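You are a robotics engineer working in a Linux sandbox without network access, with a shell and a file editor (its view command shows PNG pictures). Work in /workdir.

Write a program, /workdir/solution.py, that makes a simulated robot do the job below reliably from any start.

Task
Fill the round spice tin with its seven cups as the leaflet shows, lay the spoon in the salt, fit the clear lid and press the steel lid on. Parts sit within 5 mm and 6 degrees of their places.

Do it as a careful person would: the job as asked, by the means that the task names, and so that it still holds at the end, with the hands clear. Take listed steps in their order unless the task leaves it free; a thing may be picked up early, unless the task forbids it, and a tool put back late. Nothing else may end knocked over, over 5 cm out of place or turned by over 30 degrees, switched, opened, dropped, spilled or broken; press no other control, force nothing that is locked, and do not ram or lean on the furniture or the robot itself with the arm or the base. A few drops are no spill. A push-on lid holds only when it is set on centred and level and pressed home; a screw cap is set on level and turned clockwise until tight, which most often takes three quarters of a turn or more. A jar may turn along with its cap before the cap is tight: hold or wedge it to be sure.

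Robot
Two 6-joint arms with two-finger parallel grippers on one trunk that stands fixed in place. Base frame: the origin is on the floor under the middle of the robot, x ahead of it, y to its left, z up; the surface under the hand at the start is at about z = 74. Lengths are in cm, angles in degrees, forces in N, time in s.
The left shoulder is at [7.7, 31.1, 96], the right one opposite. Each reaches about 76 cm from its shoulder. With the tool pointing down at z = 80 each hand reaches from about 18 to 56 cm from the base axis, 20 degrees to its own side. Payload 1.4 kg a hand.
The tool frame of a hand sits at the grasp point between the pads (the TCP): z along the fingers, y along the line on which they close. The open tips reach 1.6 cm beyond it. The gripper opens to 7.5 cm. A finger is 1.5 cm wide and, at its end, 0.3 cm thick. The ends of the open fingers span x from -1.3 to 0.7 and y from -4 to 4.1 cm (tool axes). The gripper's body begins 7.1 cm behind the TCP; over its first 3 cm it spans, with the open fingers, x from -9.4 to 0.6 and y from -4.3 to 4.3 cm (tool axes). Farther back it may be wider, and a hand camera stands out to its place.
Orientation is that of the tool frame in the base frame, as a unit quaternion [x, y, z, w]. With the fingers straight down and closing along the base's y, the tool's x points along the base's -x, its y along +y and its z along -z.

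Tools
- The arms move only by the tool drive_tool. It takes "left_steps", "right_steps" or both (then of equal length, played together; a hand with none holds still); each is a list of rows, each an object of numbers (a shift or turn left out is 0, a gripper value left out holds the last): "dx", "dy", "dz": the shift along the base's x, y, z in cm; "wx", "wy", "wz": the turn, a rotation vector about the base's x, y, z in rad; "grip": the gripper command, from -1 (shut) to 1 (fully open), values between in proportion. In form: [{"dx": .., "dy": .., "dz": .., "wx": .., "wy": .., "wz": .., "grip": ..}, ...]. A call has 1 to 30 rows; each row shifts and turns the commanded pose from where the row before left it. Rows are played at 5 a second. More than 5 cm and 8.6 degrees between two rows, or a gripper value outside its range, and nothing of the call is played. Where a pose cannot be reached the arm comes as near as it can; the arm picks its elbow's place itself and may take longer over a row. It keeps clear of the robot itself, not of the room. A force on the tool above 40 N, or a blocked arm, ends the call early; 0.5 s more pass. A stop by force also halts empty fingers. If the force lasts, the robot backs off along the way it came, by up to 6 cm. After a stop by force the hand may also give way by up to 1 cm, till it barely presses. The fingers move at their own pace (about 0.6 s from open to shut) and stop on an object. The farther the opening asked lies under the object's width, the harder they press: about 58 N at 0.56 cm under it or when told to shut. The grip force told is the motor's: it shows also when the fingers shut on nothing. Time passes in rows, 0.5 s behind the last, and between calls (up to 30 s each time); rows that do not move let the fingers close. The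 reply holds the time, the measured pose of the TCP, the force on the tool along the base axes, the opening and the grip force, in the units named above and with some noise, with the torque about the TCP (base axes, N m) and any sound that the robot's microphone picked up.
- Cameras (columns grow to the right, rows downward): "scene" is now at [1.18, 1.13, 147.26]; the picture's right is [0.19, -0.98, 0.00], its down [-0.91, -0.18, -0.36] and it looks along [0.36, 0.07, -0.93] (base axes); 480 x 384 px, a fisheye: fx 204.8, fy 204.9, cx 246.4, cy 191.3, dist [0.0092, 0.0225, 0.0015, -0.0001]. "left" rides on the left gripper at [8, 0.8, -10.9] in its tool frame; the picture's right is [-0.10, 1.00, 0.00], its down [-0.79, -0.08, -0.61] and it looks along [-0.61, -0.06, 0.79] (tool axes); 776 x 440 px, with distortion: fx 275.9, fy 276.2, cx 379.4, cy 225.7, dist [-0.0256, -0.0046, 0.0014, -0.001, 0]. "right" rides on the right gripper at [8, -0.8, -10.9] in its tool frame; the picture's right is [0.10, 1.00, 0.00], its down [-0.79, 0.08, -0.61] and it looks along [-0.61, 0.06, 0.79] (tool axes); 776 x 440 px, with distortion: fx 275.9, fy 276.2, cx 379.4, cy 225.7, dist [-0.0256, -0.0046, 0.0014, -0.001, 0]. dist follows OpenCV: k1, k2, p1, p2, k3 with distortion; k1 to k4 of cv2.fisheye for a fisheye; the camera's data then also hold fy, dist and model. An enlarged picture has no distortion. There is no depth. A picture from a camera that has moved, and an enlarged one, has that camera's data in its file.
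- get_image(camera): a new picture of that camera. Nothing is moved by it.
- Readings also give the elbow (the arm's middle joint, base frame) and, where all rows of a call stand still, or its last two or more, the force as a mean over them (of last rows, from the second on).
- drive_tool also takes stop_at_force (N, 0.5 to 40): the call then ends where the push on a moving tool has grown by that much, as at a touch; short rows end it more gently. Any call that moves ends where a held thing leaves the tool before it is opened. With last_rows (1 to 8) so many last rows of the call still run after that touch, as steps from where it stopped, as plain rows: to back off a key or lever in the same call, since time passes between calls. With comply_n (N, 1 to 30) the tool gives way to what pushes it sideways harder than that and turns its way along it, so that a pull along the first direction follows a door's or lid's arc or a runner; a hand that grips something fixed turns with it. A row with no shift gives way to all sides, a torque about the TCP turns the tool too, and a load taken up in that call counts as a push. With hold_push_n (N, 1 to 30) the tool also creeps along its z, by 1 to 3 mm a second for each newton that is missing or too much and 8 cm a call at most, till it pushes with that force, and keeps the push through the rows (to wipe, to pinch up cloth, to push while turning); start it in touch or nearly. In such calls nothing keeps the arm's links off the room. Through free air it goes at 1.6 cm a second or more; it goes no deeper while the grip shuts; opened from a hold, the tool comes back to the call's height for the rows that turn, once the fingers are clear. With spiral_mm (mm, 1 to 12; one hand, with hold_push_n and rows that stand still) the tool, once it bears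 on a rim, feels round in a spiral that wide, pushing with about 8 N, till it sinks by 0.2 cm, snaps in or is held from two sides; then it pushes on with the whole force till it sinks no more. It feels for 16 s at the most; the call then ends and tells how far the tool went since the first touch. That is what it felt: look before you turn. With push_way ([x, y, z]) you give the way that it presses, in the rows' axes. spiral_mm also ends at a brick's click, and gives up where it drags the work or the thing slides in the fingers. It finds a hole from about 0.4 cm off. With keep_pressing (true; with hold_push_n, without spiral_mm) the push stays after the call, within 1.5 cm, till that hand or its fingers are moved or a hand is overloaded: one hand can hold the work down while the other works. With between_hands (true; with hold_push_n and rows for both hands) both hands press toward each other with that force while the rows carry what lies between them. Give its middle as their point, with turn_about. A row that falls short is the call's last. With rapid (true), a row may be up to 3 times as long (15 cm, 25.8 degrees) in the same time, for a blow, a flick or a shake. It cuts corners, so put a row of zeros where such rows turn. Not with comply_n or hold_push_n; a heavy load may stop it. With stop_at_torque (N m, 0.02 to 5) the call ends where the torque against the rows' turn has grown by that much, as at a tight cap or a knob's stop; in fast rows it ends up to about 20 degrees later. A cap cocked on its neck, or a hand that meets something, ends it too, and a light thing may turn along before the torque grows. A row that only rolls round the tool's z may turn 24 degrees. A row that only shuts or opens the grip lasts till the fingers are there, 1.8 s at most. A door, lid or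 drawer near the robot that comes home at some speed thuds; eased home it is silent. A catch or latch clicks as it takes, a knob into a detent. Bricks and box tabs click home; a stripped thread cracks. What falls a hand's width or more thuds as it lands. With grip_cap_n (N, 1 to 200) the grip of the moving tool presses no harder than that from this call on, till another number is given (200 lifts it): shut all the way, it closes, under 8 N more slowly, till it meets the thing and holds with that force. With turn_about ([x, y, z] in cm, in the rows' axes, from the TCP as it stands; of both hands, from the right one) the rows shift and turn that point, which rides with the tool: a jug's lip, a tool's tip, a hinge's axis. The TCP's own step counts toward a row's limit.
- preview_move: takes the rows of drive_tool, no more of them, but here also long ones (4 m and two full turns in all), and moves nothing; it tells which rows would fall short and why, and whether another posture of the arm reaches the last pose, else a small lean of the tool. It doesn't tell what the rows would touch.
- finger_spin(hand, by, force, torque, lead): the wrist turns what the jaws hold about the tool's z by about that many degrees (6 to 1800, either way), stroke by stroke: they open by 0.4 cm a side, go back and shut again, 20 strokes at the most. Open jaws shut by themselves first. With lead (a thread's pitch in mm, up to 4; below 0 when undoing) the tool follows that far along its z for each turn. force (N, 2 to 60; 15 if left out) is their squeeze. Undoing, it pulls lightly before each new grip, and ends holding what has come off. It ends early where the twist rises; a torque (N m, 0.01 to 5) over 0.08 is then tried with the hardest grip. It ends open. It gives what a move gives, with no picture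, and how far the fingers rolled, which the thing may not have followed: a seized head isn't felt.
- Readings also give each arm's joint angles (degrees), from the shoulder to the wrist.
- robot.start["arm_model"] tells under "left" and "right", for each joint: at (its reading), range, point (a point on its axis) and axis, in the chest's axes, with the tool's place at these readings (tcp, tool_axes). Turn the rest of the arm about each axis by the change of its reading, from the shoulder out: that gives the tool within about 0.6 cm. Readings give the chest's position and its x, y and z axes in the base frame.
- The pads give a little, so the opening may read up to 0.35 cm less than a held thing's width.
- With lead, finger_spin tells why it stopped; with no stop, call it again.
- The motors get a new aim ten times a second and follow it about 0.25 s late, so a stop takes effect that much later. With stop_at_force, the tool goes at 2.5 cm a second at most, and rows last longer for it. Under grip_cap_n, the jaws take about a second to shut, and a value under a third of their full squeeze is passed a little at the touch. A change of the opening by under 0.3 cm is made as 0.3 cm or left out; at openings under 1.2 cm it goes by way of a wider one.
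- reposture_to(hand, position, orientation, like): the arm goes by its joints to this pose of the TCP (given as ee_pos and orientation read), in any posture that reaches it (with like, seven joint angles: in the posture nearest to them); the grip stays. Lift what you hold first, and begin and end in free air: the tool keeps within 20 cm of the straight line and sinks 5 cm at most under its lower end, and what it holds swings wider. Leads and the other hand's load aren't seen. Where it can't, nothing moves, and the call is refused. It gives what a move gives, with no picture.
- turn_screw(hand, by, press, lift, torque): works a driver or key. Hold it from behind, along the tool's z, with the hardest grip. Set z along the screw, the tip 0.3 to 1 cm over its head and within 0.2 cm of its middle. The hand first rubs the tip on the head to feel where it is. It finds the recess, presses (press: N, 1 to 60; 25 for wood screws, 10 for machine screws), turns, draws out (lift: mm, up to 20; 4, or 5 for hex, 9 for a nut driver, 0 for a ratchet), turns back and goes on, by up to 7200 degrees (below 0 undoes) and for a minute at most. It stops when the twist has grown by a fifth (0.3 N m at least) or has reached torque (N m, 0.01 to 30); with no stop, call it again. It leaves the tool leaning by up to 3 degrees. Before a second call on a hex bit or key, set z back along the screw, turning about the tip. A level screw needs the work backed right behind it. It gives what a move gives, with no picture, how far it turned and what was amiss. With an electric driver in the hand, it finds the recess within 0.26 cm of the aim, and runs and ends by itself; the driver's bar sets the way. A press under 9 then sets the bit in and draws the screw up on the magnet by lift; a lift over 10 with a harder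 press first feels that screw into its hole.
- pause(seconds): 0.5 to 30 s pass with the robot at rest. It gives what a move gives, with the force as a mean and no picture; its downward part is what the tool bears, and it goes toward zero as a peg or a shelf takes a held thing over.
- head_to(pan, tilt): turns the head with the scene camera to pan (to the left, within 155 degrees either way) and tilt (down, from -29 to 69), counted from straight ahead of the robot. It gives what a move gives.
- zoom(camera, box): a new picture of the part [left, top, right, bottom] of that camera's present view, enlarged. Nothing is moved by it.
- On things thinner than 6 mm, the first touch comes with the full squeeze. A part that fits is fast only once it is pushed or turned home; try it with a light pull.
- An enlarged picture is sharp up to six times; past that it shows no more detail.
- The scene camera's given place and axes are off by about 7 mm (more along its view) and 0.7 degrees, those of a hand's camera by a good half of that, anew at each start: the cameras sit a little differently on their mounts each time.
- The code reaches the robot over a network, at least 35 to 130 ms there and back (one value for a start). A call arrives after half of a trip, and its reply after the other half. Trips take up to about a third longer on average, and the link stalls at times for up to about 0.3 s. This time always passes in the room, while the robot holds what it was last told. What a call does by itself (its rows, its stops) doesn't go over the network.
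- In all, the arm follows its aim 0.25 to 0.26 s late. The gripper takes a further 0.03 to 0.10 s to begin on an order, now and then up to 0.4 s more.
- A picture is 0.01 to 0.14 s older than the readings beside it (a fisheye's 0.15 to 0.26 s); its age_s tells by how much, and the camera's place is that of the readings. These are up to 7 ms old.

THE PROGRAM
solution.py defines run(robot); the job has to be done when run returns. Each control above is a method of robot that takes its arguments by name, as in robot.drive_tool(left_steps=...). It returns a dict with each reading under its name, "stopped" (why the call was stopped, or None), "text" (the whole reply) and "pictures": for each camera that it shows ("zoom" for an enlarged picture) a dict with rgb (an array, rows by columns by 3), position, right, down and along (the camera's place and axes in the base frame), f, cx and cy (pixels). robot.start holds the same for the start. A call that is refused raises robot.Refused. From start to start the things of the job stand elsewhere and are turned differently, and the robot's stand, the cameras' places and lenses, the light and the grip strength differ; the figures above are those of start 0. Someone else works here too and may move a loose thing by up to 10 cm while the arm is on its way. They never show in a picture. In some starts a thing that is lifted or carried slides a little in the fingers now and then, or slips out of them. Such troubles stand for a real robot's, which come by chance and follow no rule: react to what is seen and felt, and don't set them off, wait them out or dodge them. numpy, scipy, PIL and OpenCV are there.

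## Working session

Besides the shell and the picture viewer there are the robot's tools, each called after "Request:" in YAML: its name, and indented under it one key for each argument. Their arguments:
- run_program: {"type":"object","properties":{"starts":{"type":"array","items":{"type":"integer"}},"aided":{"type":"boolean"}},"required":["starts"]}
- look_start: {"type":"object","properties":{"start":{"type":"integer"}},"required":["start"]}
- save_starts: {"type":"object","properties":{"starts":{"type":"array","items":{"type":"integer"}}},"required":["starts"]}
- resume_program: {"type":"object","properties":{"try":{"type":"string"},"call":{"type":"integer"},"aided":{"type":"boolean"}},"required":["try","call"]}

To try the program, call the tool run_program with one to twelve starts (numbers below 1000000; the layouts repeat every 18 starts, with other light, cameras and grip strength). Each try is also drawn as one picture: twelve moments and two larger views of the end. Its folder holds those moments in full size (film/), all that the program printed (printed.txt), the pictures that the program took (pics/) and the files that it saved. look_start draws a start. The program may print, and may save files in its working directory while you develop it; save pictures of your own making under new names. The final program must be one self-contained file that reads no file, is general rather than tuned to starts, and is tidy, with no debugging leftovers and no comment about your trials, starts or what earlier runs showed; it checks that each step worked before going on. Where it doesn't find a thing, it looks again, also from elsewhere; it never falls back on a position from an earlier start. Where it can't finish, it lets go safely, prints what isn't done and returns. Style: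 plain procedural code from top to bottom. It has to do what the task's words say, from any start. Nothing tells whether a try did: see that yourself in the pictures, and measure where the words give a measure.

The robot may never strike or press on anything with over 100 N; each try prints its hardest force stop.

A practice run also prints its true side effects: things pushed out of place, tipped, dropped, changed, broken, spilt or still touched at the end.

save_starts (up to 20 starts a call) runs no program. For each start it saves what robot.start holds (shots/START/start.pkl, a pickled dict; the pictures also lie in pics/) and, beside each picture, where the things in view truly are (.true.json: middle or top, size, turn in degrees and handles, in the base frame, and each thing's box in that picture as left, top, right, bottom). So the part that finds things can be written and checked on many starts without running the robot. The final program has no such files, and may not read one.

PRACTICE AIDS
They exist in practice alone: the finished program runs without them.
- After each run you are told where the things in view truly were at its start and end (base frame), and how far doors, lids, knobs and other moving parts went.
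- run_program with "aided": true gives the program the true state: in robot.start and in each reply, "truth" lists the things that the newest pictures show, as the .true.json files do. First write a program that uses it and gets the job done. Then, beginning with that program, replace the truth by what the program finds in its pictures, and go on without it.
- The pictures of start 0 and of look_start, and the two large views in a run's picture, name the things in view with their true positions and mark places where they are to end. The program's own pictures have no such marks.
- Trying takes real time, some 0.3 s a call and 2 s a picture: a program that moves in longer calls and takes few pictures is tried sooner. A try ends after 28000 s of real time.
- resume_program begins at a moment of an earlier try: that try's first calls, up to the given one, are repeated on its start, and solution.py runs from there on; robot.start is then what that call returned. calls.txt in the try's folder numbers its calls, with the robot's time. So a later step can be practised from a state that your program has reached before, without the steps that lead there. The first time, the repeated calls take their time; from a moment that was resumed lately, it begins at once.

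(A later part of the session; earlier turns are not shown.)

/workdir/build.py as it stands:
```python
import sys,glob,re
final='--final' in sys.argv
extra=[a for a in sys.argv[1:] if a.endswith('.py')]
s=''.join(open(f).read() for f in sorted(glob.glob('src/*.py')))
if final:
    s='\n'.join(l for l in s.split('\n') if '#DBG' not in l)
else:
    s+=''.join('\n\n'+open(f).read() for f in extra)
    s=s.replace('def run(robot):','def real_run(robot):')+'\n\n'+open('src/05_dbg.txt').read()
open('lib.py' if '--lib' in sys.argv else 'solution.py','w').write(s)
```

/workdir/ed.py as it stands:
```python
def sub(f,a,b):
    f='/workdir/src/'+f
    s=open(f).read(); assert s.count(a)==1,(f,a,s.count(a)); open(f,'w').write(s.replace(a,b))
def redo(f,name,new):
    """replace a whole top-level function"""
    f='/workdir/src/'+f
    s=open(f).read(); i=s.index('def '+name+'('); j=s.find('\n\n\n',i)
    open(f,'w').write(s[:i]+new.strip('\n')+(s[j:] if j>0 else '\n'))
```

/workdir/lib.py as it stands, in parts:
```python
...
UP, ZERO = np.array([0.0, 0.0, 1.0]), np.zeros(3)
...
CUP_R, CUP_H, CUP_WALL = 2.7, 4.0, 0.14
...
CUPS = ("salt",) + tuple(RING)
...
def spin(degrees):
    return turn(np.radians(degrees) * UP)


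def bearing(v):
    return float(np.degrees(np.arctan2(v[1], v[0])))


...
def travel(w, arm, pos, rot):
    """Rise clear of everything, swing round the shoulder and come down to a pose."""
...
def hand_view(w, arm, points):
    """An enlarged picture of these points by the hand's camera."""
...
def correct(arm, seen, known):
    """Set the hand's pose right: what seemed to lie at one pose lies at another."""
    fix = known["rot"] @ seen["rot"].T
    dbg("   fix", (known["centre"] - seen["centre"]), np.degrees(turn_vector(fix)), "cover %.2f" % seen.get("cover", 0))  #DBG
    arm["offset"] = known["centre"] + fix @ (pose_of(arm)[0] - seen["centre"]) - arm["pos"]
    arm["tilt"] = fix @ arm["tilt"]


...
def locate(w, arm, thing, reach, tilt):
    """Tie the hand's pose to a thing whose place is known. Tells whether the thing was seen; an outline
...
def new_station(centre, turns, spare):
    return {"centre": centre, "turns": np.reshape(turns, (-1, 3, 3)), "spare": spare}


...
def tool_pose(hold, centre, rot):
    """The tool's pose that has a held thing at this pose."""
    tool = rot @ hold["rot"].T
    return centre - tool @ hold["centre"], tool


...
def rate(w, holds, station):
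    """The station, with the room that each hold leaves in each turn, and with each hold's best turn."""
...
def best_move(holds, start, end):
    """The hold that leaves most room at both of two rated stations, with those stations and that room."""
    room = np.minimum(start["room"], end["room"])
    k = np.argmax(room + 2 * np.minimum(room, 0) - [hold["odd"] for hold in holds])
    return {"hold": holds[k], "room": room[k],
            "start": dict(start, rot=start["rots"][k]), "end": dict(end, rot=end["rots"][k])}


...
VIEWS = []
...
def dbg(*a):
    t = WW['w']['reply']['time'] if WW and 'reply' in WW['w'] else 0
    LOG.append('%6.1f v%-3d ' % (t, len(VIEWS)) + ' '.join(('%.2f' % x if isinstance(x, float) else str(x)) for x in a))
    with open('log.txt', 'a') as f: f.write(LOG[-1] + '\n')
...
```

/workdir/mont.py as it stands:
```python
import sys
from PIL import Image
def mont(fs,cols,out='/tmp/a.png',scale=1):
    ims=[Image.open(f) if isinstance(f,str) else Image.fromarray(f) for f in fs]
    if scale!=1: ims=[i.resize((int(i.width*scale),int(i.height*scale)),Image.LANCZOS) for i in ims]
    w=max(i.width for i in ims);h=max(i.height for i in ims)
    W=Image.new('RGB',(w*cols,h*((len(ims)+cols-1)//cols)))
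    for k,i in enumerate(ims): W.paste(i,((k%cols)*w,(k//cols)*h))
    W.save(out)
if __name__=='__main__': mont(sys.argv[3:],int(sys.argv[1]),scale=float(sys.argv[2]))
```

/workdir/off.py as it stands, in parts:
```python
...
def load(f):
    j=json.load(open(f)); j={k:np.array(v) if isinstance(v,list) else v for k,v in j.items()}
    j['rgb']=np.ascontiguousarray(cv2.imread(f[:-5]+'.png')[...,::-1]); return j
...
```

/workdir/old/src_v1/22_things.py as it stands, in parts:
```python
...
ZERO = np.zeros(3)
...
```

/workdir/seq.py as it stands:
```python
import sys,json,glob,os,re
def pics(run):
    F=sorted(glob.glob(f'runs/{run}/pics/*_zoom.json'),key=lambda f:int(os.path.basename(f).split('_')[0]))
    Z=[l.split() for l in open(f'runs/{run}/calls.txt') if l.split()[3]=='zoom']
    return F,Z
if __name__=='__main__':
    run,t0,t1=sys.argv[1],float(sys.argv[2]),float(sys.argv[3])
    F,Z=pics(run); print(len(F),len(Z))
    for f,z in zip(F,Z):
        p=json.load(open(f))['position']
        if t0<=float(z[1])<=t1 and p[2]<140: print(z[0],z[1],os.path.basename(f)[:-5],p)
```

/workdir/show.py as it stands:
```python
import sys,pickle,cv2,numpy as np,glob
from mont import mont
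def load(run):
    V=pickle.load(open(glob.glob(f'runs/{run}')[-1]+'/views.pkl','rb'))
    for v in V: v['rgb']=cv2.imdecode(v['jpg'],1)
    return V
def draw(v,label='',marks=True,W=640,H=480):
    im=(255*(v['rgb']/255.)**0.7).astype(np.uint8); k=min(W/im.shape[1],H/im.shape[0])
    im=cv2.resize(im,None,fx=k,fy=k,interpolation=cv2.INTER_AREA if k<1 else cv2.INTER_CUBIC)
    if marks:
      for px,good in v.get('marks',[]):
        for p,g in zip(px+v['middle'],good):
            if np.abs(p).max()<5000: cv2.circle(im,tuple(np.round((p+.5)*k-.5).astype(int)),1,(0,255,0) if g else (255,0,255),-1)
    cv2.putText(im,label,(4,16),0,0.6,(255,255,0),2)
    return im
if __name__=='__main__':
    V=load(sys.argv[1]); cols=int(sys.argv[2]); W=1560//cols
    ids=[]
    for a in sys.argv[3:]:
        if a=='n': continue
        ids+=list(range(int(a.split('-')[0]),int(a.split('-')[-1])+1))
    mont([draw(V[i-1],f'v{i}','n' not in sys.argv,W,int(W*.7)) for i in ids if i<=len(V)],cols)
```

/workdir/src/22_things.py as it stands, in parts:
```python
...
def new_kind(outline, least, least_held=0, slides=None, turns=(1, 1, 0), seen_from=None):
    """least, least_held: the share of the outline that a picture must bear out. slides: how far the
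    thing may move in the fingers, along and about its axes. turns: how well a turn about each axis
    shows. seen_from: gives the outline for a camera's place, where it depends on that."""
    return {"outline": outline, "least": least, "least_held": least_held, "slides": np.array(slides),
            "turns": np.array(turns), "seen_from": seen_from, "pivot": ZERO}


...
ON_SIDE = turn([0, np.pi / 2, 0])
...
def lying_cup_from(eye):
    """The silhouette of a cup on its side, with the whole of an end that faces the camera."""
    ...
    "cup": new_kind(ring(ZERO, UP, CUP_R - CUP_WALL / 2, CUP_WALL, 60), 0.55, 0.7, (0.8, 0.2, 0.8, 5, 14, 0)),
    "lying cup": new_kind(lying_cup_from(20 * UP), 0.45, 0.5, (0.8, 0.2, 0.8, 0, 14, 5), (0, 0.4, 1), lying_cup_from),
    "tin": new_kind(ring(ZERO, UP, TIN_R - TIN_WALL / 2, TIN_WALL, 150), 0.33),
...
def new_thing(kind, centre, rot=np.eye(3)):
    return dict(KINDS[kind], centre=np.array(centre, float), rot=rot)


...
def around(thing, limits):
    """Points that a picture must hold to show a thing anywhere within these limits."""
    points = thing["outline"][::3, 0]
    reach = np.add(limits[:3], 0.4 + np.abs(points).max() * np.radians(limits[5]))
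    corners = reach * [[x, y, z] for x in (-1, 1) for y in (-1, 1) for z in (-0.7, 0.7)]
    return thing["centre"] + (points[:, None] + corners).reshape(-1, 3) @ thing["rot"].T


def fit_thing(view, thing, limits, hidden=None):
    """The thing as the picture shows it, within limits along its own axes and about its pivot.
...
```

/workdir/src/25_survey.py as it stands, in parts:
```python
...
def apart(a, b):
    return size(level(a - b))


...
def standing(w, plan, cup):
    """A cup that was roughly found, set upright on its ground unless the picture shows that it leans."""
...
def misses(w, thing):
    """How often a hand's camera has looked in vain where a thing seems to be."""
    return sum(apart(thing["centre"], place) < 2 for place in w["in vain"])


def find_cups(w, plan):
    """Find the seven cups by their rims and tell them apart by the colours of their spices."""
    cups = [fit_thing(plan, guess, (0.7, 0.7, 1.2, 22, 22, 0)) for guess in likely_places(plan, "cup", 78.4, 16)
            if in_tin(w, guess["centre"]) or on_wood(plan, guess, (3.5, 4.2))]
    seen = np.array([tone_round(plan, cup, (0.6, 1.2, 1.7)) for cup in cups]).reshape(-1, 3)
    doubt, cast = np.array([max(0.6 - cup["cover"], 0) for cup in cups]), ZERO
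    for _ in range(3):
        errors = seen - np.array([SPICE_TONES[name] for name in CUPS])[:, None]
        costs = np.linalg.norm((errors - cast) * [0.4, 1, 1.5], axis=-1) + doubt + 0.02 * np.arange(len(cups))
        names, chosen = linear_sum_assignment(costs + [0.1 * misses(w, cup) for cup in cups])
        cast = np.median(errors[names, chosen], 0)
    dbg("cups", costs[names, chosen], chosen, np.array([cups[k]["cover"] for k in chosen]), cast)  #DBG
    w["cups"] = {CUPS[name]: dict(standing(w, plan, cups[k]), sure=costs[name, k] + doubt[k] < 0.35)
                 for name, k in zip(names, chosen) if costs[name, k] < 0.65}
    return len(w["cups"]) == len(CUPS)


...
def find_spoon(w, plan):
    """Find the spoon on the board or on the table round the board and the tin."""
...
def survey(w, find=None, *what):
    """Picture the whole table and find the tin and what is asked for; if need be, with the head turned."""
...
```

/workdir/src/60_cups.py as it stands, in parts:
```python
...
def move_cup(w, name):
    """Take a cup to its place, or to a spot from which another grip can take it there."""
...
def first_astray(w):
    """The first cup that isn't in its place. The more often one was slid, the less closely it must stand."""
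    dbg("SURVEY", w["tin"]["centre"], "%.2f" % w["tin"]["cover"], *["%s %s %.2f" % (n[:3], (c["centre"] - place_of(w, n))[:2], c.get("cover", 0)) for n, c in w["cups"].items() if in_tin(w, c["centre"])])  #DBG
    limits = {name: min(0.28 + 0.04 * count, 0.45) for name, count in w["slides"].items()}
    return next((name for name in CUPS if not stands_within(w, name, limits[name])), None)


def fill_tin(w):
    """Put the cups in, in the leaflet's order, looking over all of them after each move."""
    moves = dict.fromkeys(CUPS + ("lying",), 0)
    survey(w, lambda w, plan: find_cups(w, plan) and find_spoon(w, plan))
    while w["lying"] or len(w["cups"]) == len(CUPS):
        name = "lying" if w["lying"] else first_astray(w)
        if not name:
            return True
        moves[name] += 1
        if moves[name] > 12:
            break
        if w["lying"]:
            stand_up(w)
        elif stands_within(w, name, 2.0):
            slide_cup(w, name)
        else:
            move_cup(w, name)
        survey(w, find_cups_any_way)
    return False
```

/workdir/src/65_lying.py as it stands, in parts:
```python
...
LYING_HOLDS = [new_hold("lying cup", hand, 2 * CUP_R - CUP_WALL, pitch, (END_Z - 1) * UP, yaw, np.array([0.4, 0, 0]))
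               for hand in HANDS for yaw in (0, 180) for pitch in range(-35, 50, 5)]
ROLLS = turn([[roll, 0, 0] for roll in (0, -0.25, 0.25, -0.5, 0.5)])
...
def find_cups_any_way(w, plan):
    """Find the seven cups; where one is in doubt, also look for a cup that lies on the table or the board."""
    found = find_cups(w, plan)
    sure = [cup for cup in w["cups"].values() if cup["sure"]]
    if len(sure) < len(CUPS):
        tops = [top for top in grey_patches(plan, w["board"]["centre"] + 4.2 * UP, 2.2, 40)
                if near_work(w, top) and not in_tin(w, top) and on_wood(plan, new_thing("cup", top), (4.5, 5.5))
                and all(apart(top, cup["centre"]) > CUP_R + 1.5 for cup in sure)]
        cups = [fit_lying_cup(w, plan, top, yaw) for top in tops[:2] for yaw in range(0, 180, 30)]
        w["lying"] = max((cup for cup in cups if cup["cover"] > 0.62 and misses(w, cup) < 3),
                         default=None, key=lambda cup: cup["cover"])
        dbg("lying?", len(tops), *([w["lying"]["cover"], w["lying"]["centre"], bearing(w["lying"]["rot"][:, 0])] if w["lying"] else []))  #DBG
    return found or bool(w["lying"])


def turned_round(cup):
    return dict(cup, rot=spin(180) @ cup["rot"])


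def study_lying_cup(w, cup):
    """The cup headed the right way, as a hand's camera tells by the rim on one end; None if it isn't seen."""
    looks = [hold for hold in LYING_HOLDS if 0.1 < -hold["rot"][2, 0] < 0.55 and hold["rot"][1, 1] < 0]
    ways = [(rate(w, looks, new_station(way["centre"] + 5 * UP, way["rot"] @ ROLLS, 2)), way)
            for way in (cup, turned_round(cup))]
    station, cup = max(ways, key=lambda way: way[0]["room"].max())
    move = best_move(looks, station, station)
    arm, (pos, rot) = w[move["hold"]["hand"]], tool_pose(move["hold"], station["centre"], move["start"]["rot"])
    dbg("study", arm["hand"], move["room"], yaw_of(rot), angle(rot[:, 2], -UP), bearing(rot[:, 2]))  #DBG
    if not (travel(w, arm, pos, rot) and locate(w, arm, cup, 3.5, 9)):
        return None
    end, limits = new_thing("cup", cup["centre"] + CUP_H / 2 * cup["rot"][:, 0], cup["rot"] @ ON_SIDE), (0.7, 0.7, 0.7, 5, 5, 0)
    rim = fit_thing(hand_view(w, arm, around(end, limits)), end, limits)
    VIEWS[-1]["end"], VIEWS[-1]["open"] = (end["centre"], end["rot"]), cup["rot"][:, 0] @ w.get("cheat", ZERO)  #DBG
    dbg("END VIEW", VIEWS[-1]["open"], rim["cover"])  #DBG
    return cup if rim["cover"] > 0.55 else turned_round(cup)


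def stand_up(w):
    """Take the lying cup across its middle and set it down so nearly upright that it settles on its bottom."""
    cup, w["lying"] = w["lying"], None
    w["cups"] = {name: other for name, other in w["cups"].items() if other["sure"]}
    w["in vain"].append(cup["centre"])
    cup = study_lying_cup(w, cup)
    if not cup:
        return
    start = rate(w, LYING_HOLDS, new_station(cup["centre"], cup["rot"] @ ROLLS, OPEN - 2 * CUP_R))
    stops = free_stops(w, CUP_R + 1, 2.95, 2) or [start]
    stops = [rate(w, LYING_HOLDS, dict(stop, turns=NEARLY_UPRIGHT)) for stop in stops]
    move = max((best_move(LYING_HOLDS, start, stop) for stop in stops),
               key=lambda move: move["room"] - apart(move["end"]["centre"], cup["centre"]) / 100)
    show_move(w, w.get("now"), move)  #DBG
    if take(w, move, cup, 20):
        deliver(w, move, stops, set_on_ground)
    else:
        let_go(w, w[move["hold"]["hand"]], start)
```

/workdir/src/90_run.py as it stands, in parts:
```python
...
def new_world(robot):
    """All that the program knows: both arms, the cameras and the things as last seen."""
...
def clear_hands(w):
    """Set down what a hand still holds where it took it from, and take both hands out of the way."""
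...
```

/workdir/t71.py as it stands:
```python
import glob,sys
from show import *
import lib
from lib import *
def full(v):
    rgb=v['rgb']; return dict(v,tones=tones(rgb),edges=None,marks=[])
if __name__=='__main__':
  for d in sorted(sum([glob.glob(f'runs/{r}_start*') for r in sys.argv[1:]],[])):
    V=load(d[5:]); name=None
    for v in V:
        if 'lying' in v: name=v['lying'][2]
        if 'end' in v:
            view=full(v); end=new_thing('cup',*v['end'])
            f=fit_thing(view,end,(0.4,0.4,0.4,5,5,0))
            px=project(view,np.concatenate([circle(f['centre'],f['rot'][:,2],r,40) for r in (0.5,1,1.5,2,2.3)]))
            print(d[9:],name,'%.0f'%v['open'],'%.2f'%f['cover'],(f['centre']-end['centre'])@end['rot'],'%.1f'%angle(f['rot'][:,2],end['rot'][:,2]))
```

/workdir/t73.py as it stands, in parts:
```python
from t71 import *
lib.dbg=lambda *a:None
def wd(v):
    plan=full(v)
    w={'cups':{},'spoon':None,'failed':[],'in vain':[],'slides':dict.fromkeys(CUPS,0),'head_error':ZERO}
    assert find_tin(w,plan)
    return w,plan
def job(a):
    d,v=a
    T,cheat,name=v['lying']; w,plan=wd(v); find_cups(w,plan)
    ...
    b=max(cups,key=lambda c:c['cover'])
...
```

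```bash
cd /workdir && python3 - <<'EOF'
from ed import *
sub('65_lying.py','''    sure = [cup for cup in w["cups"].values() if cup["sure"]]
''','''    sure = [cup for cup in w["cups"].values() if cup["sure"]]
''')
sub('25_survey.py','''    w["cups"] = {CUPS[name]: dict(standing(w, plan, cups[k]), sure=costs[name, k] + doubt[k] < 0.35)
                 for name, k in zip(names, chosen) if costs[name, k] < 0.65}
''','''    sure = costs + doubt + [misses(w, cup) for cup in cups] < 0.35
    w["cups"] = {CUPS[name]: dict(standing(w, plan, cups[k]), sure=sure[name, k])
                 for name, k in zip(names, chosen) if costs[name, k] < 0.65}
''')
redo('65_lying.py','study_lying_cup','''def study_lying_cup(w, cup):
    """The cup headed the right way, which a hand's camera tells by the rim on one end.
    None if that camera finds it standing after all, or doesn't find it."""
    looks = [hold for hold in LYING_HOLDS if 0.1 < -hold["rot"][2, 0] < 0.55 and hold["rot"][1, 1] < 0]
    ways = [(rate(w, looks, new_station(way["centre"] + 5 * UP, way["rot"] @ ROLLS, 2)), way)
            for way in (cup, turned_round(cup))]
    station, cup = max(ways, key=lambda way: way[0]["room"].max())
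    move = best_move(looks, station, station)
    arm, upright = w[move["hold"]["hand"]], new_thing("cup", cup["centre"] + (CUP_H - CUP_R) * UP)
    dbg("study", arm["hand"], move["room"])  #DBG
    if (not travel(w, arm, *tool_pose(move["hold"], station["centre"], move["start"]["rot"]))
            or locate(w, arm, dict(upright, least=0.85), 3, 12) or not locate(w, arm, dict(cup, least=0.57), 3.5, 9)):
        return None
    end = new_thing("cup", cup["centre"] + CUP_H / 2 * cup["rot"][:, 0], cup["rot"] @ ON_SIDE)
    rim = fit_thing(hand_view(w, arm, around(end, (1, 1, 1, 0, 0, 0))), end, (0.7, 0.7, 0.7, 5, 5, 0))
    VIEWS[-1]["end"], VIEWS[-1]["open"] = (end["centre"], end["rot"]), cup["rot"][:, 0] @ w.get("cheat", ZERO)  #DBG
    dbg("END VIEW", VIEWS[-1]["open"], rim["cover"])  #DBG
    return cup if rim["cover"] > 0.7 else turned_round(cup)
''')
sub('65_lying.py','''    w["cups"] = {name: other for name, other in w["cups"].items() if other["sure"]}
''','''    w["cups"] = {name: other for name, other in w["cups"].items() if apart(other["centre"], cup["centre"]) > 4.5}
''')
sub('22_things.py','new_kind(lying_cup_from(20 * UP), 0.45, 0.5,','new_kind(lying_cup_from(20 * UP), 0.38, 0.5,')
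EOF
cat > x16.py <<'EOF'
def run(robot):
    w = new_world(robot)
    survey(w, find_cups_any_way)
    n = 0
    while n < 4:
        n += 1
        if w["lying"]: stand_up(w)
        else:
            name = first_astray(w)
            move_cup(w, name)
        survey(w, find_cups_any_way)
    clear_hands(w)
EOF
python3 build.py x16.py; cat src/65_lying.py
```

```text
# ---------------------------------------------------------------- a cup that has fallen on its side
# Its centre is its very middle, and its x axis points out of its opening.

LYING_HOLDS = [new_hold("lying cup", hand, 2 * CUP_R - CUP_WALL, pitch, (END_Z - 1) * UP, yaw, np.array([0.4, 0, 0]))
               for hand in HANDS for yaw in (0, 180) for pitch in range(-35, 50, 5)]
ROLLS = turn([[roll, 0, 0] for roll in (0, -0.25, 0.25, -0.5, 0.5)])
NEARLY_UPRIGHT = np.array([spin(yaw) @ turn([0, -1.13, 0]) for yaw in range(-180, 180, 10)])


def fit_lying_cup(w, plan, top, yaw):
    """The lying cup near this point and heading, by its outline and by its grey side."""
    cup = fit_thing(plan, new_thing("lying cup", top - 1.8 * UP, spin(yaw)), (1.2, 1.2, 0.2, 0, 0, 18))
    side = np.array([[[x, y, CUP_R - 0.3] for y in (-1, 0, 1) for x in np.linspace(-1.6, 1.6, 5)]])
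    grey = sample(plan["tones"], project(plan, cup["centre"] + side @ cup["rot"].T))[..., 1]
    greyer = np.clip((grey - tone_round(plan, cup, (5, 6))[1]) / 0.3, 0, 1).mean()
    return dict(slid_to(plan, cup, ground_at(w, cup["centre"]) + CUP_R), cover=0.7 * cup["cover"] + 0.3 * greyer)


def find_cups_any_way(w, plan):
    """Find the seven cups; where one is in doubt, also look for a cup that lies on the table or the board."""
    found = find_cups(w, plan)
    sure = [cup for cup in w["cups"].values() if cup["sure"]]
    if len(sure) < len(CUPS):
        tops = [top for top in grey_patches(plan, w["board"]["centre"] + 4.2 * UP, 2.2, 40)
                if near_work(w, top) and not in_tin(w, top) and on_wood(plan, new_thing("cup", top), (4.5, 5.5))
                and all(apart(top, cup["centre"]) > CUP_R + 1.5 for cup in sure)]
        cups = [fit_lying_cup(w, plan, top, yaw) for top in tops[:2] for yaw in range(0, 180, 30)]
        w["lying"] = max((cup for cup in cups if cup["cover"] > 0.62 and misses(w, cup) < 3),
                         default=None, key=lambda cup: cup["cover"])
        dbg("lying?", len(tops), *([w["lying"]["cover"], w["lying"]["centre"], bearing(w["lying"]["rot"][:, 0])] if w["lying"] else []))  #DBG
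    return found or bool(w["lying"])


def turned_round(cup):
    return dict(cup, rot=spin(180) @ cup["rot"])


def study_lying_cup(w, cup):
    """The cup headed the right way, which a hand's camera tells by the rim on one end.
    None if that camera finds it standing after all, or doesn't find it."""
    looks = [hold for hold in LYING_HOLDS if 0.1 < -hold["rot"][2, 0] < 0.55 and hold["rot"][1, 1] < 0]
    ways = [(rate(w, looks, new_station(way["centre"] + 5 * UP, way["rot"] @ ROLLS, 2)), way)
            for way in (cup, turned_round(cup))]
    station, cup = max(ways, key=lambda way: way[0]["room"].max())
    move = best_move(looks, station, station)
    arm, upright = w[move["hold"]["hand"]], new_thing("cup", cup["centre"] + (CUP_H - CUP_R) * UP)
    dbg("study", arm["hand"], move["room"])  #DBG
    if (not travel(w, arm, *tool_pose(move["hold"], station["centre"], move["start"]["rot"]))
            or locate(w, arm, dict(upright, least=0.85), 3, 12) or not locate(w, arm, dict(cup, least=0.57), 3.5, 9)):
        return None
    end = new_thing("cup", cup["centre"] + CUP_H / 2 * cup["rot"][:, 0], cup["rot"] @ ON_SIDE)
    rim = fit_thing(hand_view(w, arm, around(end, (1, 1, 1, 0, 0, 0))), end, (0.7, 0.7, 0.7, 5, 5, 0))
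    VIEWS[-1]["end"], VIEWS[-1]["open"] = (end["centre"], end["rot"]), cup["rot"][:, 0] @ w.get("cheat", ZERO)  #DBG
    dbg("END VIEW", VIEWS[-1]["open"], rim["cover"])  #DBG
    return cup if rim["cover"] > 0.7 else turned_round(cup)


def stand_up(w):
    """Take the lying cup across its middle and set it down so nearly upright that it settles on its bottom."""
    cup, w["lying"] = w["lying"], None
    w["cups"] = {name: other for name, other in w["cups"].items() if apart(other["centre"], cup["centre"]) > 4.5}
    w["in vain"].append(cup["centre"])
    cup = study_lying_cup(w, cup)
    if not cup:
        return
    start = rate(w, LYING_HOLDS, new_station(cup["centre"], cup["rot"] @ ROLLS, OPEN - 2 * CUP_R))
    stops = free_stops(w, CUP_R + 1, 2.95, 2) or [start]
    stops = [rate(w, LYING_HOLDS, dict(stop, turns=NEARLY_UPRIGHT)) for stop in stops]
    move = max((best_move(LYING_HOLDS, start, stop) for stop in stops),
               key=lambda move: move["room"] - apart(move["end"]["centre"], cup["centre"]) / 100)
    show_move(w, w.get("now"), move)  #DBG
    if take(w, move, cup, 20):
        deliver(w, move, stops, set_on_ground)
    else:
        let_go(w, w[move["hold"]["hand"]], start)
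```

Request:
resume_program:
  try: "079_start1"
  call: 162

```text
start 1: the program ran to its end; ended at 499 s after 216 calls; force stops 0; side effects: none; picture: runs/080_start1/film.png
truly, at the start (base frame, cm): round spice tin middle [49.1, -12.8, 77.4], turned -84.0 degrees; salt cup middle [34.3, 18.3, 76.5], turned -48.0 degrees; turmeric cup middle [47.7, 31.9, 76.5], turned 2.0 degrees; chilli cup middle [66.3, 16.6, 76.4], turned -93.0 degrees; fennel cup middle [59.0, 7.5, 76.8], turned -90.0 degrees; mustard cup middle [57.6, 28.3, 76.8], turned -30.0 degrees; coriander cup middle [50.7, 19.7, 76.8], turned 88.0 degrees; cumin cup middle [59.0, 16.5, 76.8], turned -90.0 degrees; little spice spoon middle [40.2, 5.7, 75.2], turned -105.0 degrees; clear inner lid middle [47.0, -58.9, 75.5], turned -140.0 degrees; spice tin lid middle [53.8, -33.9, 76.1], turned -179.0 degrees; square beech board middle [50.0, 16.5, 74.4], turned -90.0 degrees; grey drying mat middle [52.9, -44.2, 74.2], turned -92.0 degrees
truly, at the end (base frame, cm): round spice tin middle [49.1, -12.8, 77.4], turned -84.0 degrees; salt cup middle [49.2, -12.6, 76.3], turned 7.0 degrees; turmeric cup middle [47.7, 31.9, 76.5], turned 2.0 degrees; chilli cup middle [49.4, 7.0, 76.8], turned -148.0 degrees; fennel cup middle [37.2, -7.5, 76.0], turned -116.0 degrees; mustard cup middle [57.6, 28.3, 76.8], turned -30.0 degrees; coriander cup middle [50.7, 19.7, 76.8], turned 88.0 degrees; cumin cup middle [59.0, 16.5, 76.8], turned -90.0 degrees; clear inner lid middle [47.0, -58.9, 75.5], turned -140.0 degrees; spice tin lid middle [53.8, -33.9, 76.1], turned -179.0 degrees
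```

Request:
resume_program:
  try: "074_start90141"
  call: 601

```text
start 90141: the program ran to its end; ended at 887 s after 76 calls; force stops 0; side effects: none; picture: runs/081_start90141/film.png
truly, at the start (base frame, cm): round spice tin middle [50.5, -8.3, 77.4], turned -94.0 degrees; salt cup middle [46.1, 10.5, 76.8], turned 111.0 degrees; turmeric cup middle [44.2, 24.3, 76.8], turned -60.0 degrees; chilli cup middle [59.0, 30.5, 76.8], turned -90.0 degrees; fennel cup middle [59.0, 12.5, 76.8], turned -90.0 degrees; mustard cup middle [38.3, 33.8, 76.8], turned 51.0 degrees; coriander cup middle [50.6, 34.2, 76.8], turned 77.0 degrees; cumin cup middle [67.2, 21.3, 76.0], turned 179.0 degrees; little spice spoon middle [35.6, 11.6, 74.8], turned -64.0 degrees; clear inner lid middle [50.3, -55.6, 75.5], turned -148.0 degrees; spice tin lid middle [56.3, -30.9, 76.1], turned 88.0 degrees; grey drying mat middle [51.2, -39.2, 74.2], turned -92.0 degrees; square beech board middle [50.0, 21.5, 74.4], turned -90.0 degrees
truly, at the end (base frame, cm): round spice tin middle [50.5, -8.3, 77.4], turned -94.0 degrees; salt cup middle [50.5, -8.3, 76.3], turned 92.0 degrees; turmeric cup middle [56.3, -8.3, 76.3], turned -80.0 degrees; chilli cup middle [53.5, -3.1, 76.3], turned -124.0 degrees; fennel cup middle [47.8, -3.1, 76.3], turned -37.0 degrees; mustard cup middle [38.3, 33.8, 76.8], turned 51.0 degrees; coriander cup middle [50.6, 34.2, 76.8], turned 77.0 degrees; cumin cup middle [37.7, -7.5, 76.7], turned 79.0 degrees; clear inner lid middle [50.3, -55.6, 75.5], turned -148.0 degrees; spice tin lid middle [56.3, -30.9, 76.1], turned 88.0 degrees; grey drying mat middle [51.2, -39.2, 74.2], turned -92.0 degrees
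```

```bash
cd /workdir && for d in runs/080_start1 runs/081*; do echo == $d; grep -E "====|lying\?|cups \[|study|END VIEW|NOT SEEN|STOPPED|HELD UP|FALLBACK|FAILED|fix" $d/log.txt | sed -e 's/ \+/ /g' | cut -c1-150 | head -34; done; python3 show.py 081_start90141 3 2-7
```

```text
== runs/080_start1
 246.1 v1 cups [0.31 0.07 0.06 0.25 0.04 0.14 0.04] [6 3 0 4 2 5 1] [0.62 0.9 0.63 0.86 0.74 0.91 0.68] [-0. 0.03 0.02]
 246.1 v1 ==== salt cup left pitch 40 yaw 0 w 5.4 [-0.13 0. 0.91] room 0.60 [42.06 23.63 78.4 ] -10 -> [ 49.5 -12.95 78.6 ] -45 TIN
 258.8 v3 NOT SEEN 0.54 [ 3.65 -2.78 1.88] 9.29
 268.2 v4 cups [0.3 0.08 0.06 0.26 0.04 0.14 0.03] [6 3 0 4 2 5 1] [0.63 0.9 0.63 0.84 0.71 0.89 0.68] [-0.01 0.04 0. ]
 268.2 v4 lying? 12 0.752867 [41.28 22.65 77.5 ] 49.01
 268.2 v4 study left 0.60
 280.7 v5 NOT SEEN 0.59 [ 1.27 2.36 -1.81] 12.79
 280.7 v6 fix [ 0.36 -0.72 0.59] [ 2.01 -1.75 5.16] cover 0.76
 280.7 v7 END VIEW 0.00 0.45
 280.7 v7 ==== salt cup left pitch -15 yaw 0 w 5.3 [0.39 0. 0.7 ] room 0.60 [41.28 22.65 77.5 ] 49 -> [40.59 16.12 77.75] 10 STOP
 285.0 v9 fix [-0.85 0.63 0.73] [-2.12 1.85 -0.34] cover 0.62
 292.8 v10 fix [-0.19 -0.24 -0.18] [-0.86 0.74 -0.18] cover 0.49
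 293.9 v11 fix [-0. -0.08 0.02] [ 0.01 -0.01 -0.45] cover 0.47
 296.3 v12 fix [-0.02 -0.19 -0.01] [-0.13 0.11 -1.32] cover 0.50
 298.4 v13 fix [ 0.04 0.08 -0.03] [ 0.48 -0.42 0.31] cover 0.48
 342.2 v15 cups [0.1 0.07 0.05 0.28 0.05 0.15 0.05] [4 3 0 5 2 6 1] [0.89 0.91 0.63 0.85 0.76 0.91 0.69] [0.01 0.03 0.01]
 342.2 v15 ==== salt cup right pitch 30 yaw 0 w 5.4 [0. 0. 0.82] room 0.60 [40.09 15. 78.8 ] 55 -> [ 49.19 -12.78 78.6 ] 20 TIN
 356.0 v17 fix [ 0.06 -1.66 -0.92] [-1.98 2.76 0. ] cover 1.00
 362.3 v18 fix [ 0.03 -0.14 -0.07] [-0.06 -0.12 0. ] cover 1.00
 364.5 v19 fix [-0.04 0.01 0.02] [ 0.05 0.03 -0. ] cover 1.00
 383.0 v21 fix [-0.59 0.25 -0.19] [-0.04 3.09 -0. ] cover 0.73
 388.1 v23 fix [-0.05 0.08 -0.06] [ 0.58 -0.09 0. ] cover 0.68
 391.0 v25 fix [ 0.08 -0.07 -0.02] [-0.15 0.19 -0. ] cover 0.70
 393.4 v27 fix [-0.13 0.11 0.01] [-0.18 -0.04 -0. ] cover 0.68
 395.1 v29 fix [ 0.1 -0.15 -0.03] [0.01 0.01 0. ] cover 0.70
 396.5 v31 fix [ 0.01 -0.07 0.02] [ 0.1 -0.01 -0. ] cover 0.68
 401.3 v33 fix [-0.07 0.18 -0. ] [-0.1 0.01 0. ] cover 0.62
 405.0 v34 fix [ 0.08 -0.18 0. ] [-0.02 -0.04 0. ] cover 0.56
 411.5 v35 fix [-0.03 0.02 -0.04] [ 0.04 0.03 -0. ] cover 0.57
 431.0 v36 cups [0.12 0.08 0.04 0.26 0.06 0.14 0.04] [5 3 0 4 2 6 1] [0.63 0.91 0.64 0.85 0.75 0.9 0.68] [0.02 0.02 0. ]
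 431.0 v36 ==== fennel cup left pitch 30 yaw 0 w 5.4 [-0.7 0. 0.82] room 0.58 [59.12 7.25 78.8 ] -25 -> [37.1 -6.88 78. ] -50 STOP
 444.6 v38 fix [ 0.35 -0.58 0.22] [-1.87 -2.76 -0. ] cover 1.00
 450.4 v39 fix [ 0.02 -0.13 -0.12] [-0.09 -0.11 0. ] cover 1.00
 452.8 v40 fix [-0.02 -0.01 0. ] [ 0.04 -0.03 0. ] cover 1.00
== runs/081_start90141
 773.8 v1 cups [0.12 0.1 0.08 0.13 0.54 0.11 0.07] [4 3 0 2 7 5 1] [0.63 0.74 0.91 0.88 0.45 0.78 0.75] [0.09 0.04 0.02]
 773.8 v1 lying? 10 0.7412244 [37.18 -8. 76.7 ] 168.98
 773.8 v1 study left 0.60
 792.0 v2 fix [ 0.94 -0.5 0.18] [ 4.96 -8.84 0. ] cover 0.87
 804.3 v3 cups [0.11 0.11 0.08 0.14 0.54 0.11 0.07] [4 3 0 2 7 5 1] [0.62 0.76 0.91 0.88 0.44 0.77 0.74] [0.09 0.03 0.03]
 804.3 v3 lying? 9 0.7195556 [37.19 -8. 76.7 ] 168.45
 804.3 v3 study left 0.60
 819.8 v4 fix [ 1.07 -0.43 0.16] [ 5.56 -9.8 0. ] cover 0.86
 832.0 v5 cups [0.12 0.1 0.09 0.13 0.54 0.11 0.05] [4 3 1 2 7 5 0] [0.63 0.74 0.92 0.88 0.44 0.76 0.74] [0.09 0.03 0.02]
 832.0 v5 lying? 9 0.73376316 [37.21 -8. 76.7 ] 168.61
 832.0 v5 study left 0.60
 847.6 v6 fix [ 0.98 -0.49 0.12] [ 4.88 -8.04 0. ] cover 0.88
 859.8 v7 cups [0.12 0.1 0.07 0.13 0.54 0.11 0.07] [4 3 0 2 7 5 1] [0.63 0.74 0.92 0.87 0.45 0.77 0.75] [0.09 0.03 0.03]
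 859.8 v7 lying? 9
 859.8 v7 ==== cumin cup right pitch 25 yaw 0 w 5.4 [0.07 0. 0.78] room 0.20 [34.54 -7.49 78.4 ] 14 -> [ 53.03 -13.94 78.6 ] -65 TIN
 874.6 v9 NOT SEEN 0.38 [ 1.21 1.92 -1.43] 10.47
 886.0 v10 cups [0.13 0.11 0.08 0.14 0.55 0.09 0.07] [5 3 0 2 7 4 1] [0.63 0.74 0.92 0.87 0.44 0.77 0.74] [0.09 0.03 0.03]
 886.0 v10 lying? 9
```

View /tmp/a.png

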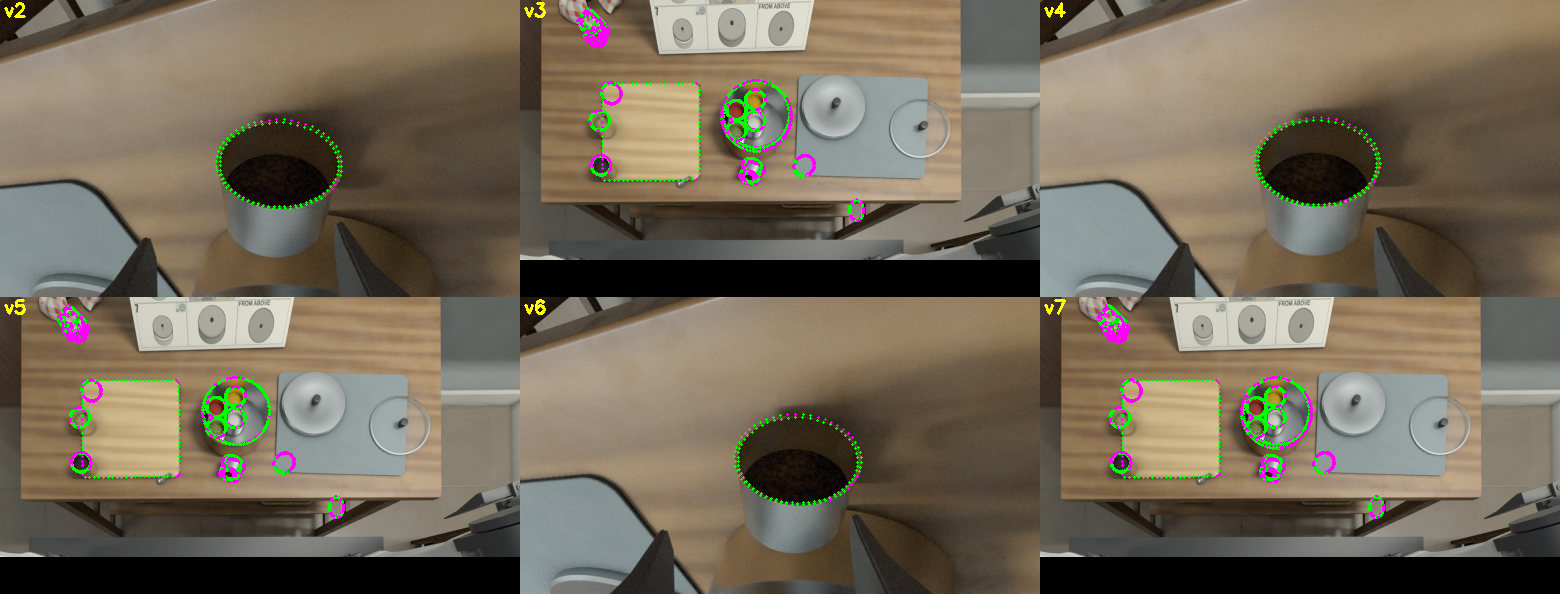

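```bash
cd /workdir && python3 - <<'EOF'
from ed import *
redo('65_lying.py','study_lying_cup','''def study_lying_cup(w, cup):
    """The cup headed the right way, which a hand's camera tells by the rim on one end.
    None if that camera doesn't find it, or finds it standing after all."""
    looks = [hold for hold in LYING_HOLDS if 0.1 < -hold["rot"][2, 0] < 0.55 and hold["rot"][1, 1] < 0]
    ways = [(rate(w, looks, new_station(way["centre"] + 5 * UP, way["rot"] @ ROLLS, 2)), way)
            for way in (cup, turned_round(cup))]
    station, cup = max(ways, key=lambda way: way[0]["room"].max())
    move, limits = best_move(looks, station, station), (3.5, 3.5, 2.5, 0, 5, 9)
    arm = w[move["hold"]["hand"]]
    if not travel(w, arm, *tool_pose(move["hold"], station["centre"], move["start"]["rot"])):
        return None
    view = hand_view(w, arm, around(cup, limits))
    seen, upright = (fit_thing(view, dict(cup, rot=cup["rot"] @ rot), limits) for rot in (np.eye(3), ON_SIDE.T))
    dbg("study", arm["hand"], move["room"], seen["cover"], upright["cover"])  #DBG
    if seen["cover"] < max(upright["cover"], 0.57):
        return None
    correct(arm, seen, cup)
    end = new_thing("cup", cup["centre"] + CUP_H / 2 * cup["rot"][:, 0], cup["rot"] @ ON_SIDE)
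    rim = fit_thing(hand_view(w, arm, around(end, (1, 1, 1, 0, 0, 0))), end, (0.7, 0.7, 0.7, 5, 5, 0))
    VIEWS[-1]["end"], VIEWS[-1]["open"] = (end["centre"], end["rot"]), cup["rot"][:, 0] @ w.get("cheat", ZERO)  #DBG
    dbg("END VIEW", VIEWS[-1]["open"], rim["cover"])  #DBG
    return cup if rim["cover"] > 0.7 else turned_round(cup)
''')
EOF
python3 build.py --lib; cat > t78.py <<'EOF'
from t73 import *
import re
limits=(3.5, 3.5, 2.5, 0, 5, 9)
def job(d):
    V=load(d[5:]); out=[]
    for i,v in enumerate(V):
        if 'end' in v:
            c,rot=v['end']; rot=rot@ON_SIDE.T; cup=new_thing('lying cup',c-2*rot[:,0],rot)
            view=full(V[i-1]); out.append(('lying',)+tuple(round(fit_thing(view,dict(cup,rot=rot@r),limits)['cover'],2) for r in (np.eye(3),ON_SIDE.T)))
    L=open(d+'/log.txt').read().split('\n')
    for i,l in enumerate(L):
        m=re.search(r'==== (\w+) cup.*w 5.4.*room \S+ \[([^\]]*)\]',l)
        if m:
            c=np.array(list(map(float,m.group(2).split())))
            f=next(x for x in L[i:] if ' fix ' in x or 'NOT SEEN' in x); k=int(re.search(r' v(\d+)',f).group(1)); view=full(V[k-1])
            rot=spin(bearing(view['eye']-c)); cup=new_thing('lying cup',c-1.3*UP,rot)
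            out.append(('stand',)+tuple(round(fit_thing(view,dict(cup,rot=rot@r),limits)['cover'],2) for r in (np.eye(3),ON_SIDE.T)))
    return out
if __name__=='__main__':
    from multiprocessing import Pool
    R=sum(Pool(2).map(job,sorted(glob.glob('runs/079*'))),[])
    for k in ('lying','stand'): print(k,[r[1:] for r in R if r[0]==k])
EOF
python3 t78.py
```

```text
lying [(0.78, 0.53), (0.67, 0.48), (0.71, 0.49), (0.73, 0.51), (0.79, 0.5), (0.75, 0.51), (0.9, 0.54), (0.8, 0.59), (0.73, 0.45), (0.73, 0.55), (0.86, 0.56), (0.74, 0.47), (0.81, 0.5), (0.67, 0.48), (0.87, 0.52), (0.49, 0.57), (0.69, 0.54), (0.72, 0.52), (0.72, 0.48), (0.78, 0.49), (0.81, 0.46), (0.81, 0.42)]
stand [(0.35, 0.5), (0.47, 0.71), (0.37, 0.77), (0.44, 0.79), (0.39, 0.8), (0.62, 0.9), (0.31, 0.83), (0.42, 0.73), (0.36, 0.75), (0.3, 0.75), (0.33, 0.79), (0.4, 0.71), (0.39, 0.75), (0.48, 0.77), (0.38, 0.7), (0.42, 0.77), (0.34, 0.77), (0.41, 0.73), (0.4, 0.75), (0.44, 0.37), (0.41, 0.62), (0.34, 0.85), (0.48, 0.84), (0.42, 0.79), (0.29, 0.78)]
```

```bash
cd /workdir && python3 - <<'EOF'
from ed import *
sub('60_cups.py','survey(w, lambda w, plan: find_cups(w, plan) and find_spoon(w, plan))','survey(w, lambda w, plan: find_cups_any_way(w, plan) and find_spoon(w, plan))')
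EOF
python3 build.py
```

```text
(no output)
```

Request:
resume_program:
  try: "074_start90141"
  call: 601

```text
start 90141: the program ran to its end; ended at 1841 s after 835 calls; force stops 0; side effects: none; picture: runs/082_start90141/film.png
truly, at the start (base frame, cm): round spice tin middle [50.5, -8.3, 77.4], turned -94.0 degrees; salt cup middle [46.1, 10.5, 76.8], turned 111.0 degrees; turmeric cup middle [44.2, 24.3, 76.8], turned -60.0 degrees; chilli cup middle [59.0, 30.5, 76.8], turned -90.0 degrees; fennel cup middle [59.0, 12.5, 76.8], turned -90.0 degrees; mustard cup middle [38.3, 33.8, 76.8], turned 51.0 degrees; coriander cup middle [50.6, 34.2, 76.8], turned 77.0 degrees; cumin cup middle [67.2, 21.3, 76.0], turned 179.0 degrees; little spice spoon middle [35.6, 11.6, 74.8], turned -64.0 degrees; clear inner lid middle [50.3, -55.6, 75.5], turned -148.0 degrees; spice tin lid middle [56.3, -30.9, 76.1], turned 88.0 degrees; grey drying mat middle [51.2, -39.2, 74.2], turned -92.0 degrees; square beech board middle [50.0, 21.5, 74.4], turned -90.0 degrees
truly, at the end (base frame, cm): round spice tin middle [50.5, -8.2, 77.4], turned -94.0 degrees; mustard cup middle [44.8, -8.2, 76.3], turned 47.0 degrees; coriander cup middle [47.7, -13.1, 76.3], turned 97.0 degrees; spice tin lid middle [50.5, -8.2, 81.4], turned 113.0 degrees; grey drying mat middle [51.2, -39.2, 74.2], turned -92.0 degrees
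Done.
```

```bash
cd /workdir && grep -E "====|lying\?|study|END VIEW|NOT SEEN|STOPPED|HELD UP|FALLBACK|FAILED|flat|in salt|SEATED|HEARD" runs/082*/log.txt | sed -e 's/ \+/ /g' | cut -c1-150 | head -50; tail -1 runs/082*/log.txt;  grep SURVEY runs/082*/log.txt | tail -1; cat chk.py
```

```text
 773.9 v1 lying? 8 0.72606945 [37.16 -7.99 76.7 ] 168.62
 802.5 v2 study left 0.60 0.90 0.52
 802.5 v3 END VIEW 0.00 1.00
 802.5 v3 ==== None left pitch 25 yaw -180 w 5.3 [-0.36 0. 0.77] room 0.60 [37.16 -7.99 76.7 ] 169 -> [36.33 -2.45 76.95] 30 STOP
 869.3 v10 ==== cumin cup right pitch 5 yaw 0 w 5.4 [-0.33 0. 0.7 ] room 0.31 [36.09 -4.14 78. ] 0 -> [ 53.02 -13.94 78.6 ] 115 TIN
 890.0 v13 NOT SEEN 0.08 [ 0.13 -0.57 0.12] 13.88
 890.0 v14 NOT SEEN 0.14 [-0.02 -1.95 0.27] 12.94
 906.7 v15 ==== cumin cup right pitch 5 yaw 0 w 5.4 [-0.33 0. 0.7 ] room 0.31 [ 36.19 -12.68 78. ] 30 -> [ 53.02 -13.94 78.6 ] 115 TIN
1009.9 v36 ==== coriander cup left pitch 20 yaw 0 w 5.4 [0.14 0. 0.75] room 0.60 [50.24 33.67 78.8 ] 5 -> [ 36.79 -10.28 78. ] -15 STOP
1080.4 v43 ==== coriander cup right pitch 0 yaw 0 w 5.4 [0.1 0. 0.7] room 0.33 [ 37.38 -10.67 78. ] 5 -> [ 47.61 -13.94 78.6 ] 45 TIN
1139.4 v61 NOT SEEN 0.44 [-0.06 0.19 -0.11] 10.14
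1139.4 v62 NOT SEEN 0.44 [-0.04 0.04 -0.03] 10.00
1188.0 v74 NOT SEEN 0.43 [-0.1 0.14 -0.03] 9.14
1193.2 v77 NOT SEEN 0.43 [ 0.05 -0.05 0.03] 8.89
1213.6 v79 ==== mustard cup left pitch 30 yaw 0 w 5.4 [0. 0. 0.82] room 0.21 [37.95 33.3 78.8 ] 5 -> [44.77 -8.98 79.4 ] 0 TIN
1295.2 v96 ==== mustard cup right pitch 10 yaw 0 w 4.0 [-0.05 0. 0.91] room 0.58 [45.15 -9.03 78.3 ] -15 -> [44.76 -8.98 78.3 ] -15 TIN
1363.8 v106 flat? 0.30 [-0.77 -0.22 -0.04] -108.04
1363.8 v106 in salt? 0.34697494 [ 1.8 -2.59 1.54] 102.03 24.70
1363.8 v106 study left 0.00 30.00
1396.6 v108 ==== little spice spoon left pitch 5 yaw 0 w 0.8 [2.19 0. 0.91] room 0.40 [34.71 12.2 74.95] -62 -> [49.7 11.29 75.7 ] -90 STOP
1470.6 v113 flat? 0.29 [-0.75 -0.21 -0.06] -108.12
1470.6 v113 in salt? 0.35576135 [1.93 0.39 1.65] -105.88 25.45
1470.6 v113 study left 0.00 30.00
1497.2 v114 ==== little spice spoon left pitch 45 yaw 0 w 0.8 [ 1.56 0. -0.46] room 0.33 [49.86 11.12 75.65] -89 -> [50.49 -7.92 77.35] -90 TIN
1583.7 v125 flat? 0.72 [-0.04 -0.06 0.03] -91.92
1583.7 v125 ==== salt cup right pitch 20 yaw 0 w 4.0 [0.01 0. 0.94] room 0.60 [50.52 -9.27 78.3 ] 85 -> [50.47 -8.97 78.3 ] 85 TIN
1661.5 v135 flat? 0.75 [ 0.08 -0.07 0.02] -91.89
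1661.5 v136 ==== clear inner lid right pitch 15 yaw 0 w 2.0 [0.16 0. 2.18] room 0.60 [ 49.92 -56.45 75.97] -30 -> [50.48 -8.98 78.7 ] 25 TIN
1745.2 v151 SEATED? 0.85 [-0.08 0.04 0.25]
1745.2 v152 ==== spice tin lid right pitch 20 yaw 0 w 2.0 [0.22 0. 2.21] room 0.60 [ 55.95 -31.69 75.86] -0 -> [50.16 -8.97 81.25] 25 TIN
1813.9 v163 HEARD snap
1840.6 v164 SEATED? 0.93 [ 0.01 0.02 -0.26]
1840.6 v164 END mem 375 cpu 153.09
1661.5 v135 SURVEY [50.47 -8.97 80.8 ] 0.76 sal [-0.05  0.02] 0.69 fen [0.14 0.13] 0.95 chi [0.1  0.15] 0.89 tur [ 0.09 -0.16] 0.92 cum [ 0.11 -0.22] 0.94 cor [0.06 0.  ] 0.98 mus [-0.01 -0.  ] 0.92
import sys,json,glob,os,cv2,numpy as np
from seq import pics
from mont import mont
ims=[]
for d in sorted(glob.glob(f'runs/{sys.argv[1]}_start*')):
    F,Z=pics(os.path.basename(d)); J=[json.load(open(f)) for f in F]
    head=[j['position'][2]>140 for j in J]
    k=max(i for i in range(len(F)-8) if all(head[i:i+8]))
    T=np.array(json.loads(sys.argv[2])[d.split('start')[1][-3:]]+[79.5])
    best=None
    for f,j in zip(F[k:k+8],J[k:k+8]):
        im=cv2.imread(f[:-5]+'.png')[...,::-1]
        v=np.array([j['right'],j['down'],j['along']])@(T-j['position'])
        u=np.array([j['cx'],j['cy']])+j['f']*v[:2]/v[2]
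        m=min(*u,im.shape[1]-u[0],im.shape[0]-u[1])
        if best is None or m>best[0]: best=(m,im,u,j['f']/v[2])
    m,im,u,s=best
    ims.append([d,F[k:k+8],J[k:k+8],T])
out=[]
for d,F,J,T in ims:
    x,y=np.mgrid[12:-12:-0.0625,12:-12:-0.0625]; P=T+np.stack([x,y,0*x],-1); o=np.zeros(x.shape+(3,),np.uint8); best=np.full(x.shape,-1e9)
    for f,j in zip(F,J):
        im=cv2.imread(f[:-5]+'.png')[...,::-1]
        v=(P-j['position'])@np.array([j['right'],j['down'],j['along']]).T
        u=np.float32(np.array([j['cx'],j['cy']])+j['f']*v[...,:2]/v[...,2:])
        ins=np.minimum(u,np.array(im.shape[1::-1])-u).min(-1)
        r=cv2.remap(np.ascontiguousarray(im),u[...,0],u[...,1],cv2.INTER_LINEAR); o[ins>best]=r[ins>best]; best=np.maximum(best,ins)
    o=(255*(o/255.)**0.65).astype(np.uint8); cv2.putText(o,d[-5:],(4,18),0,0.6,(255,255,0),2); out.append(o)
mont(out,4)
```

```bash
cd /workdir && python3 - <<'EOF'
import glob,re,numpy as np
rows=[];n=0
for f in sorted(glob.glob('runs/06*/log.txt')+glob.glob('runs/07[0-2]*/log.txt')+glob.glob('runs/082*/log.txt')):
    L=open(f).read().split('\n'); n+=1; last=''
    for i,l in enumerate(L):
        if '====' in l: last=l.split('====')[1][:18]
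        m=re.search(r'NOT SEEN (\S+) \[([^\]]*)\]',l)
        if m:
            s=np.linalg.norm(list(map(float,m.group(2).split())))
            if float(m.group(1))>0.3 and s<0.6: rows.append((f[5:-8],l[:11],last,float(m.group(1)),round(s,2)))
print(n,len(rows))
for r in rows[:60]: print(*r)
EOF
```

```text
62 6
061_start90084  524.8 v97   coriander cup rig 0.44 0.21
068_start90100  658.1 v116  coriander cup rig 0.44 0.11
082_start90141 1139.4 v61   coriander cup rig 0.44 0.23
082_start90141 1139.4 v62   coriander cup rig 0.44 0.06
082_start90141 1188.0 v74   coriander cup rig 0.43 0.17
082_start90141 1193.2 v77   coriander cup rig 0.43 0.08
```

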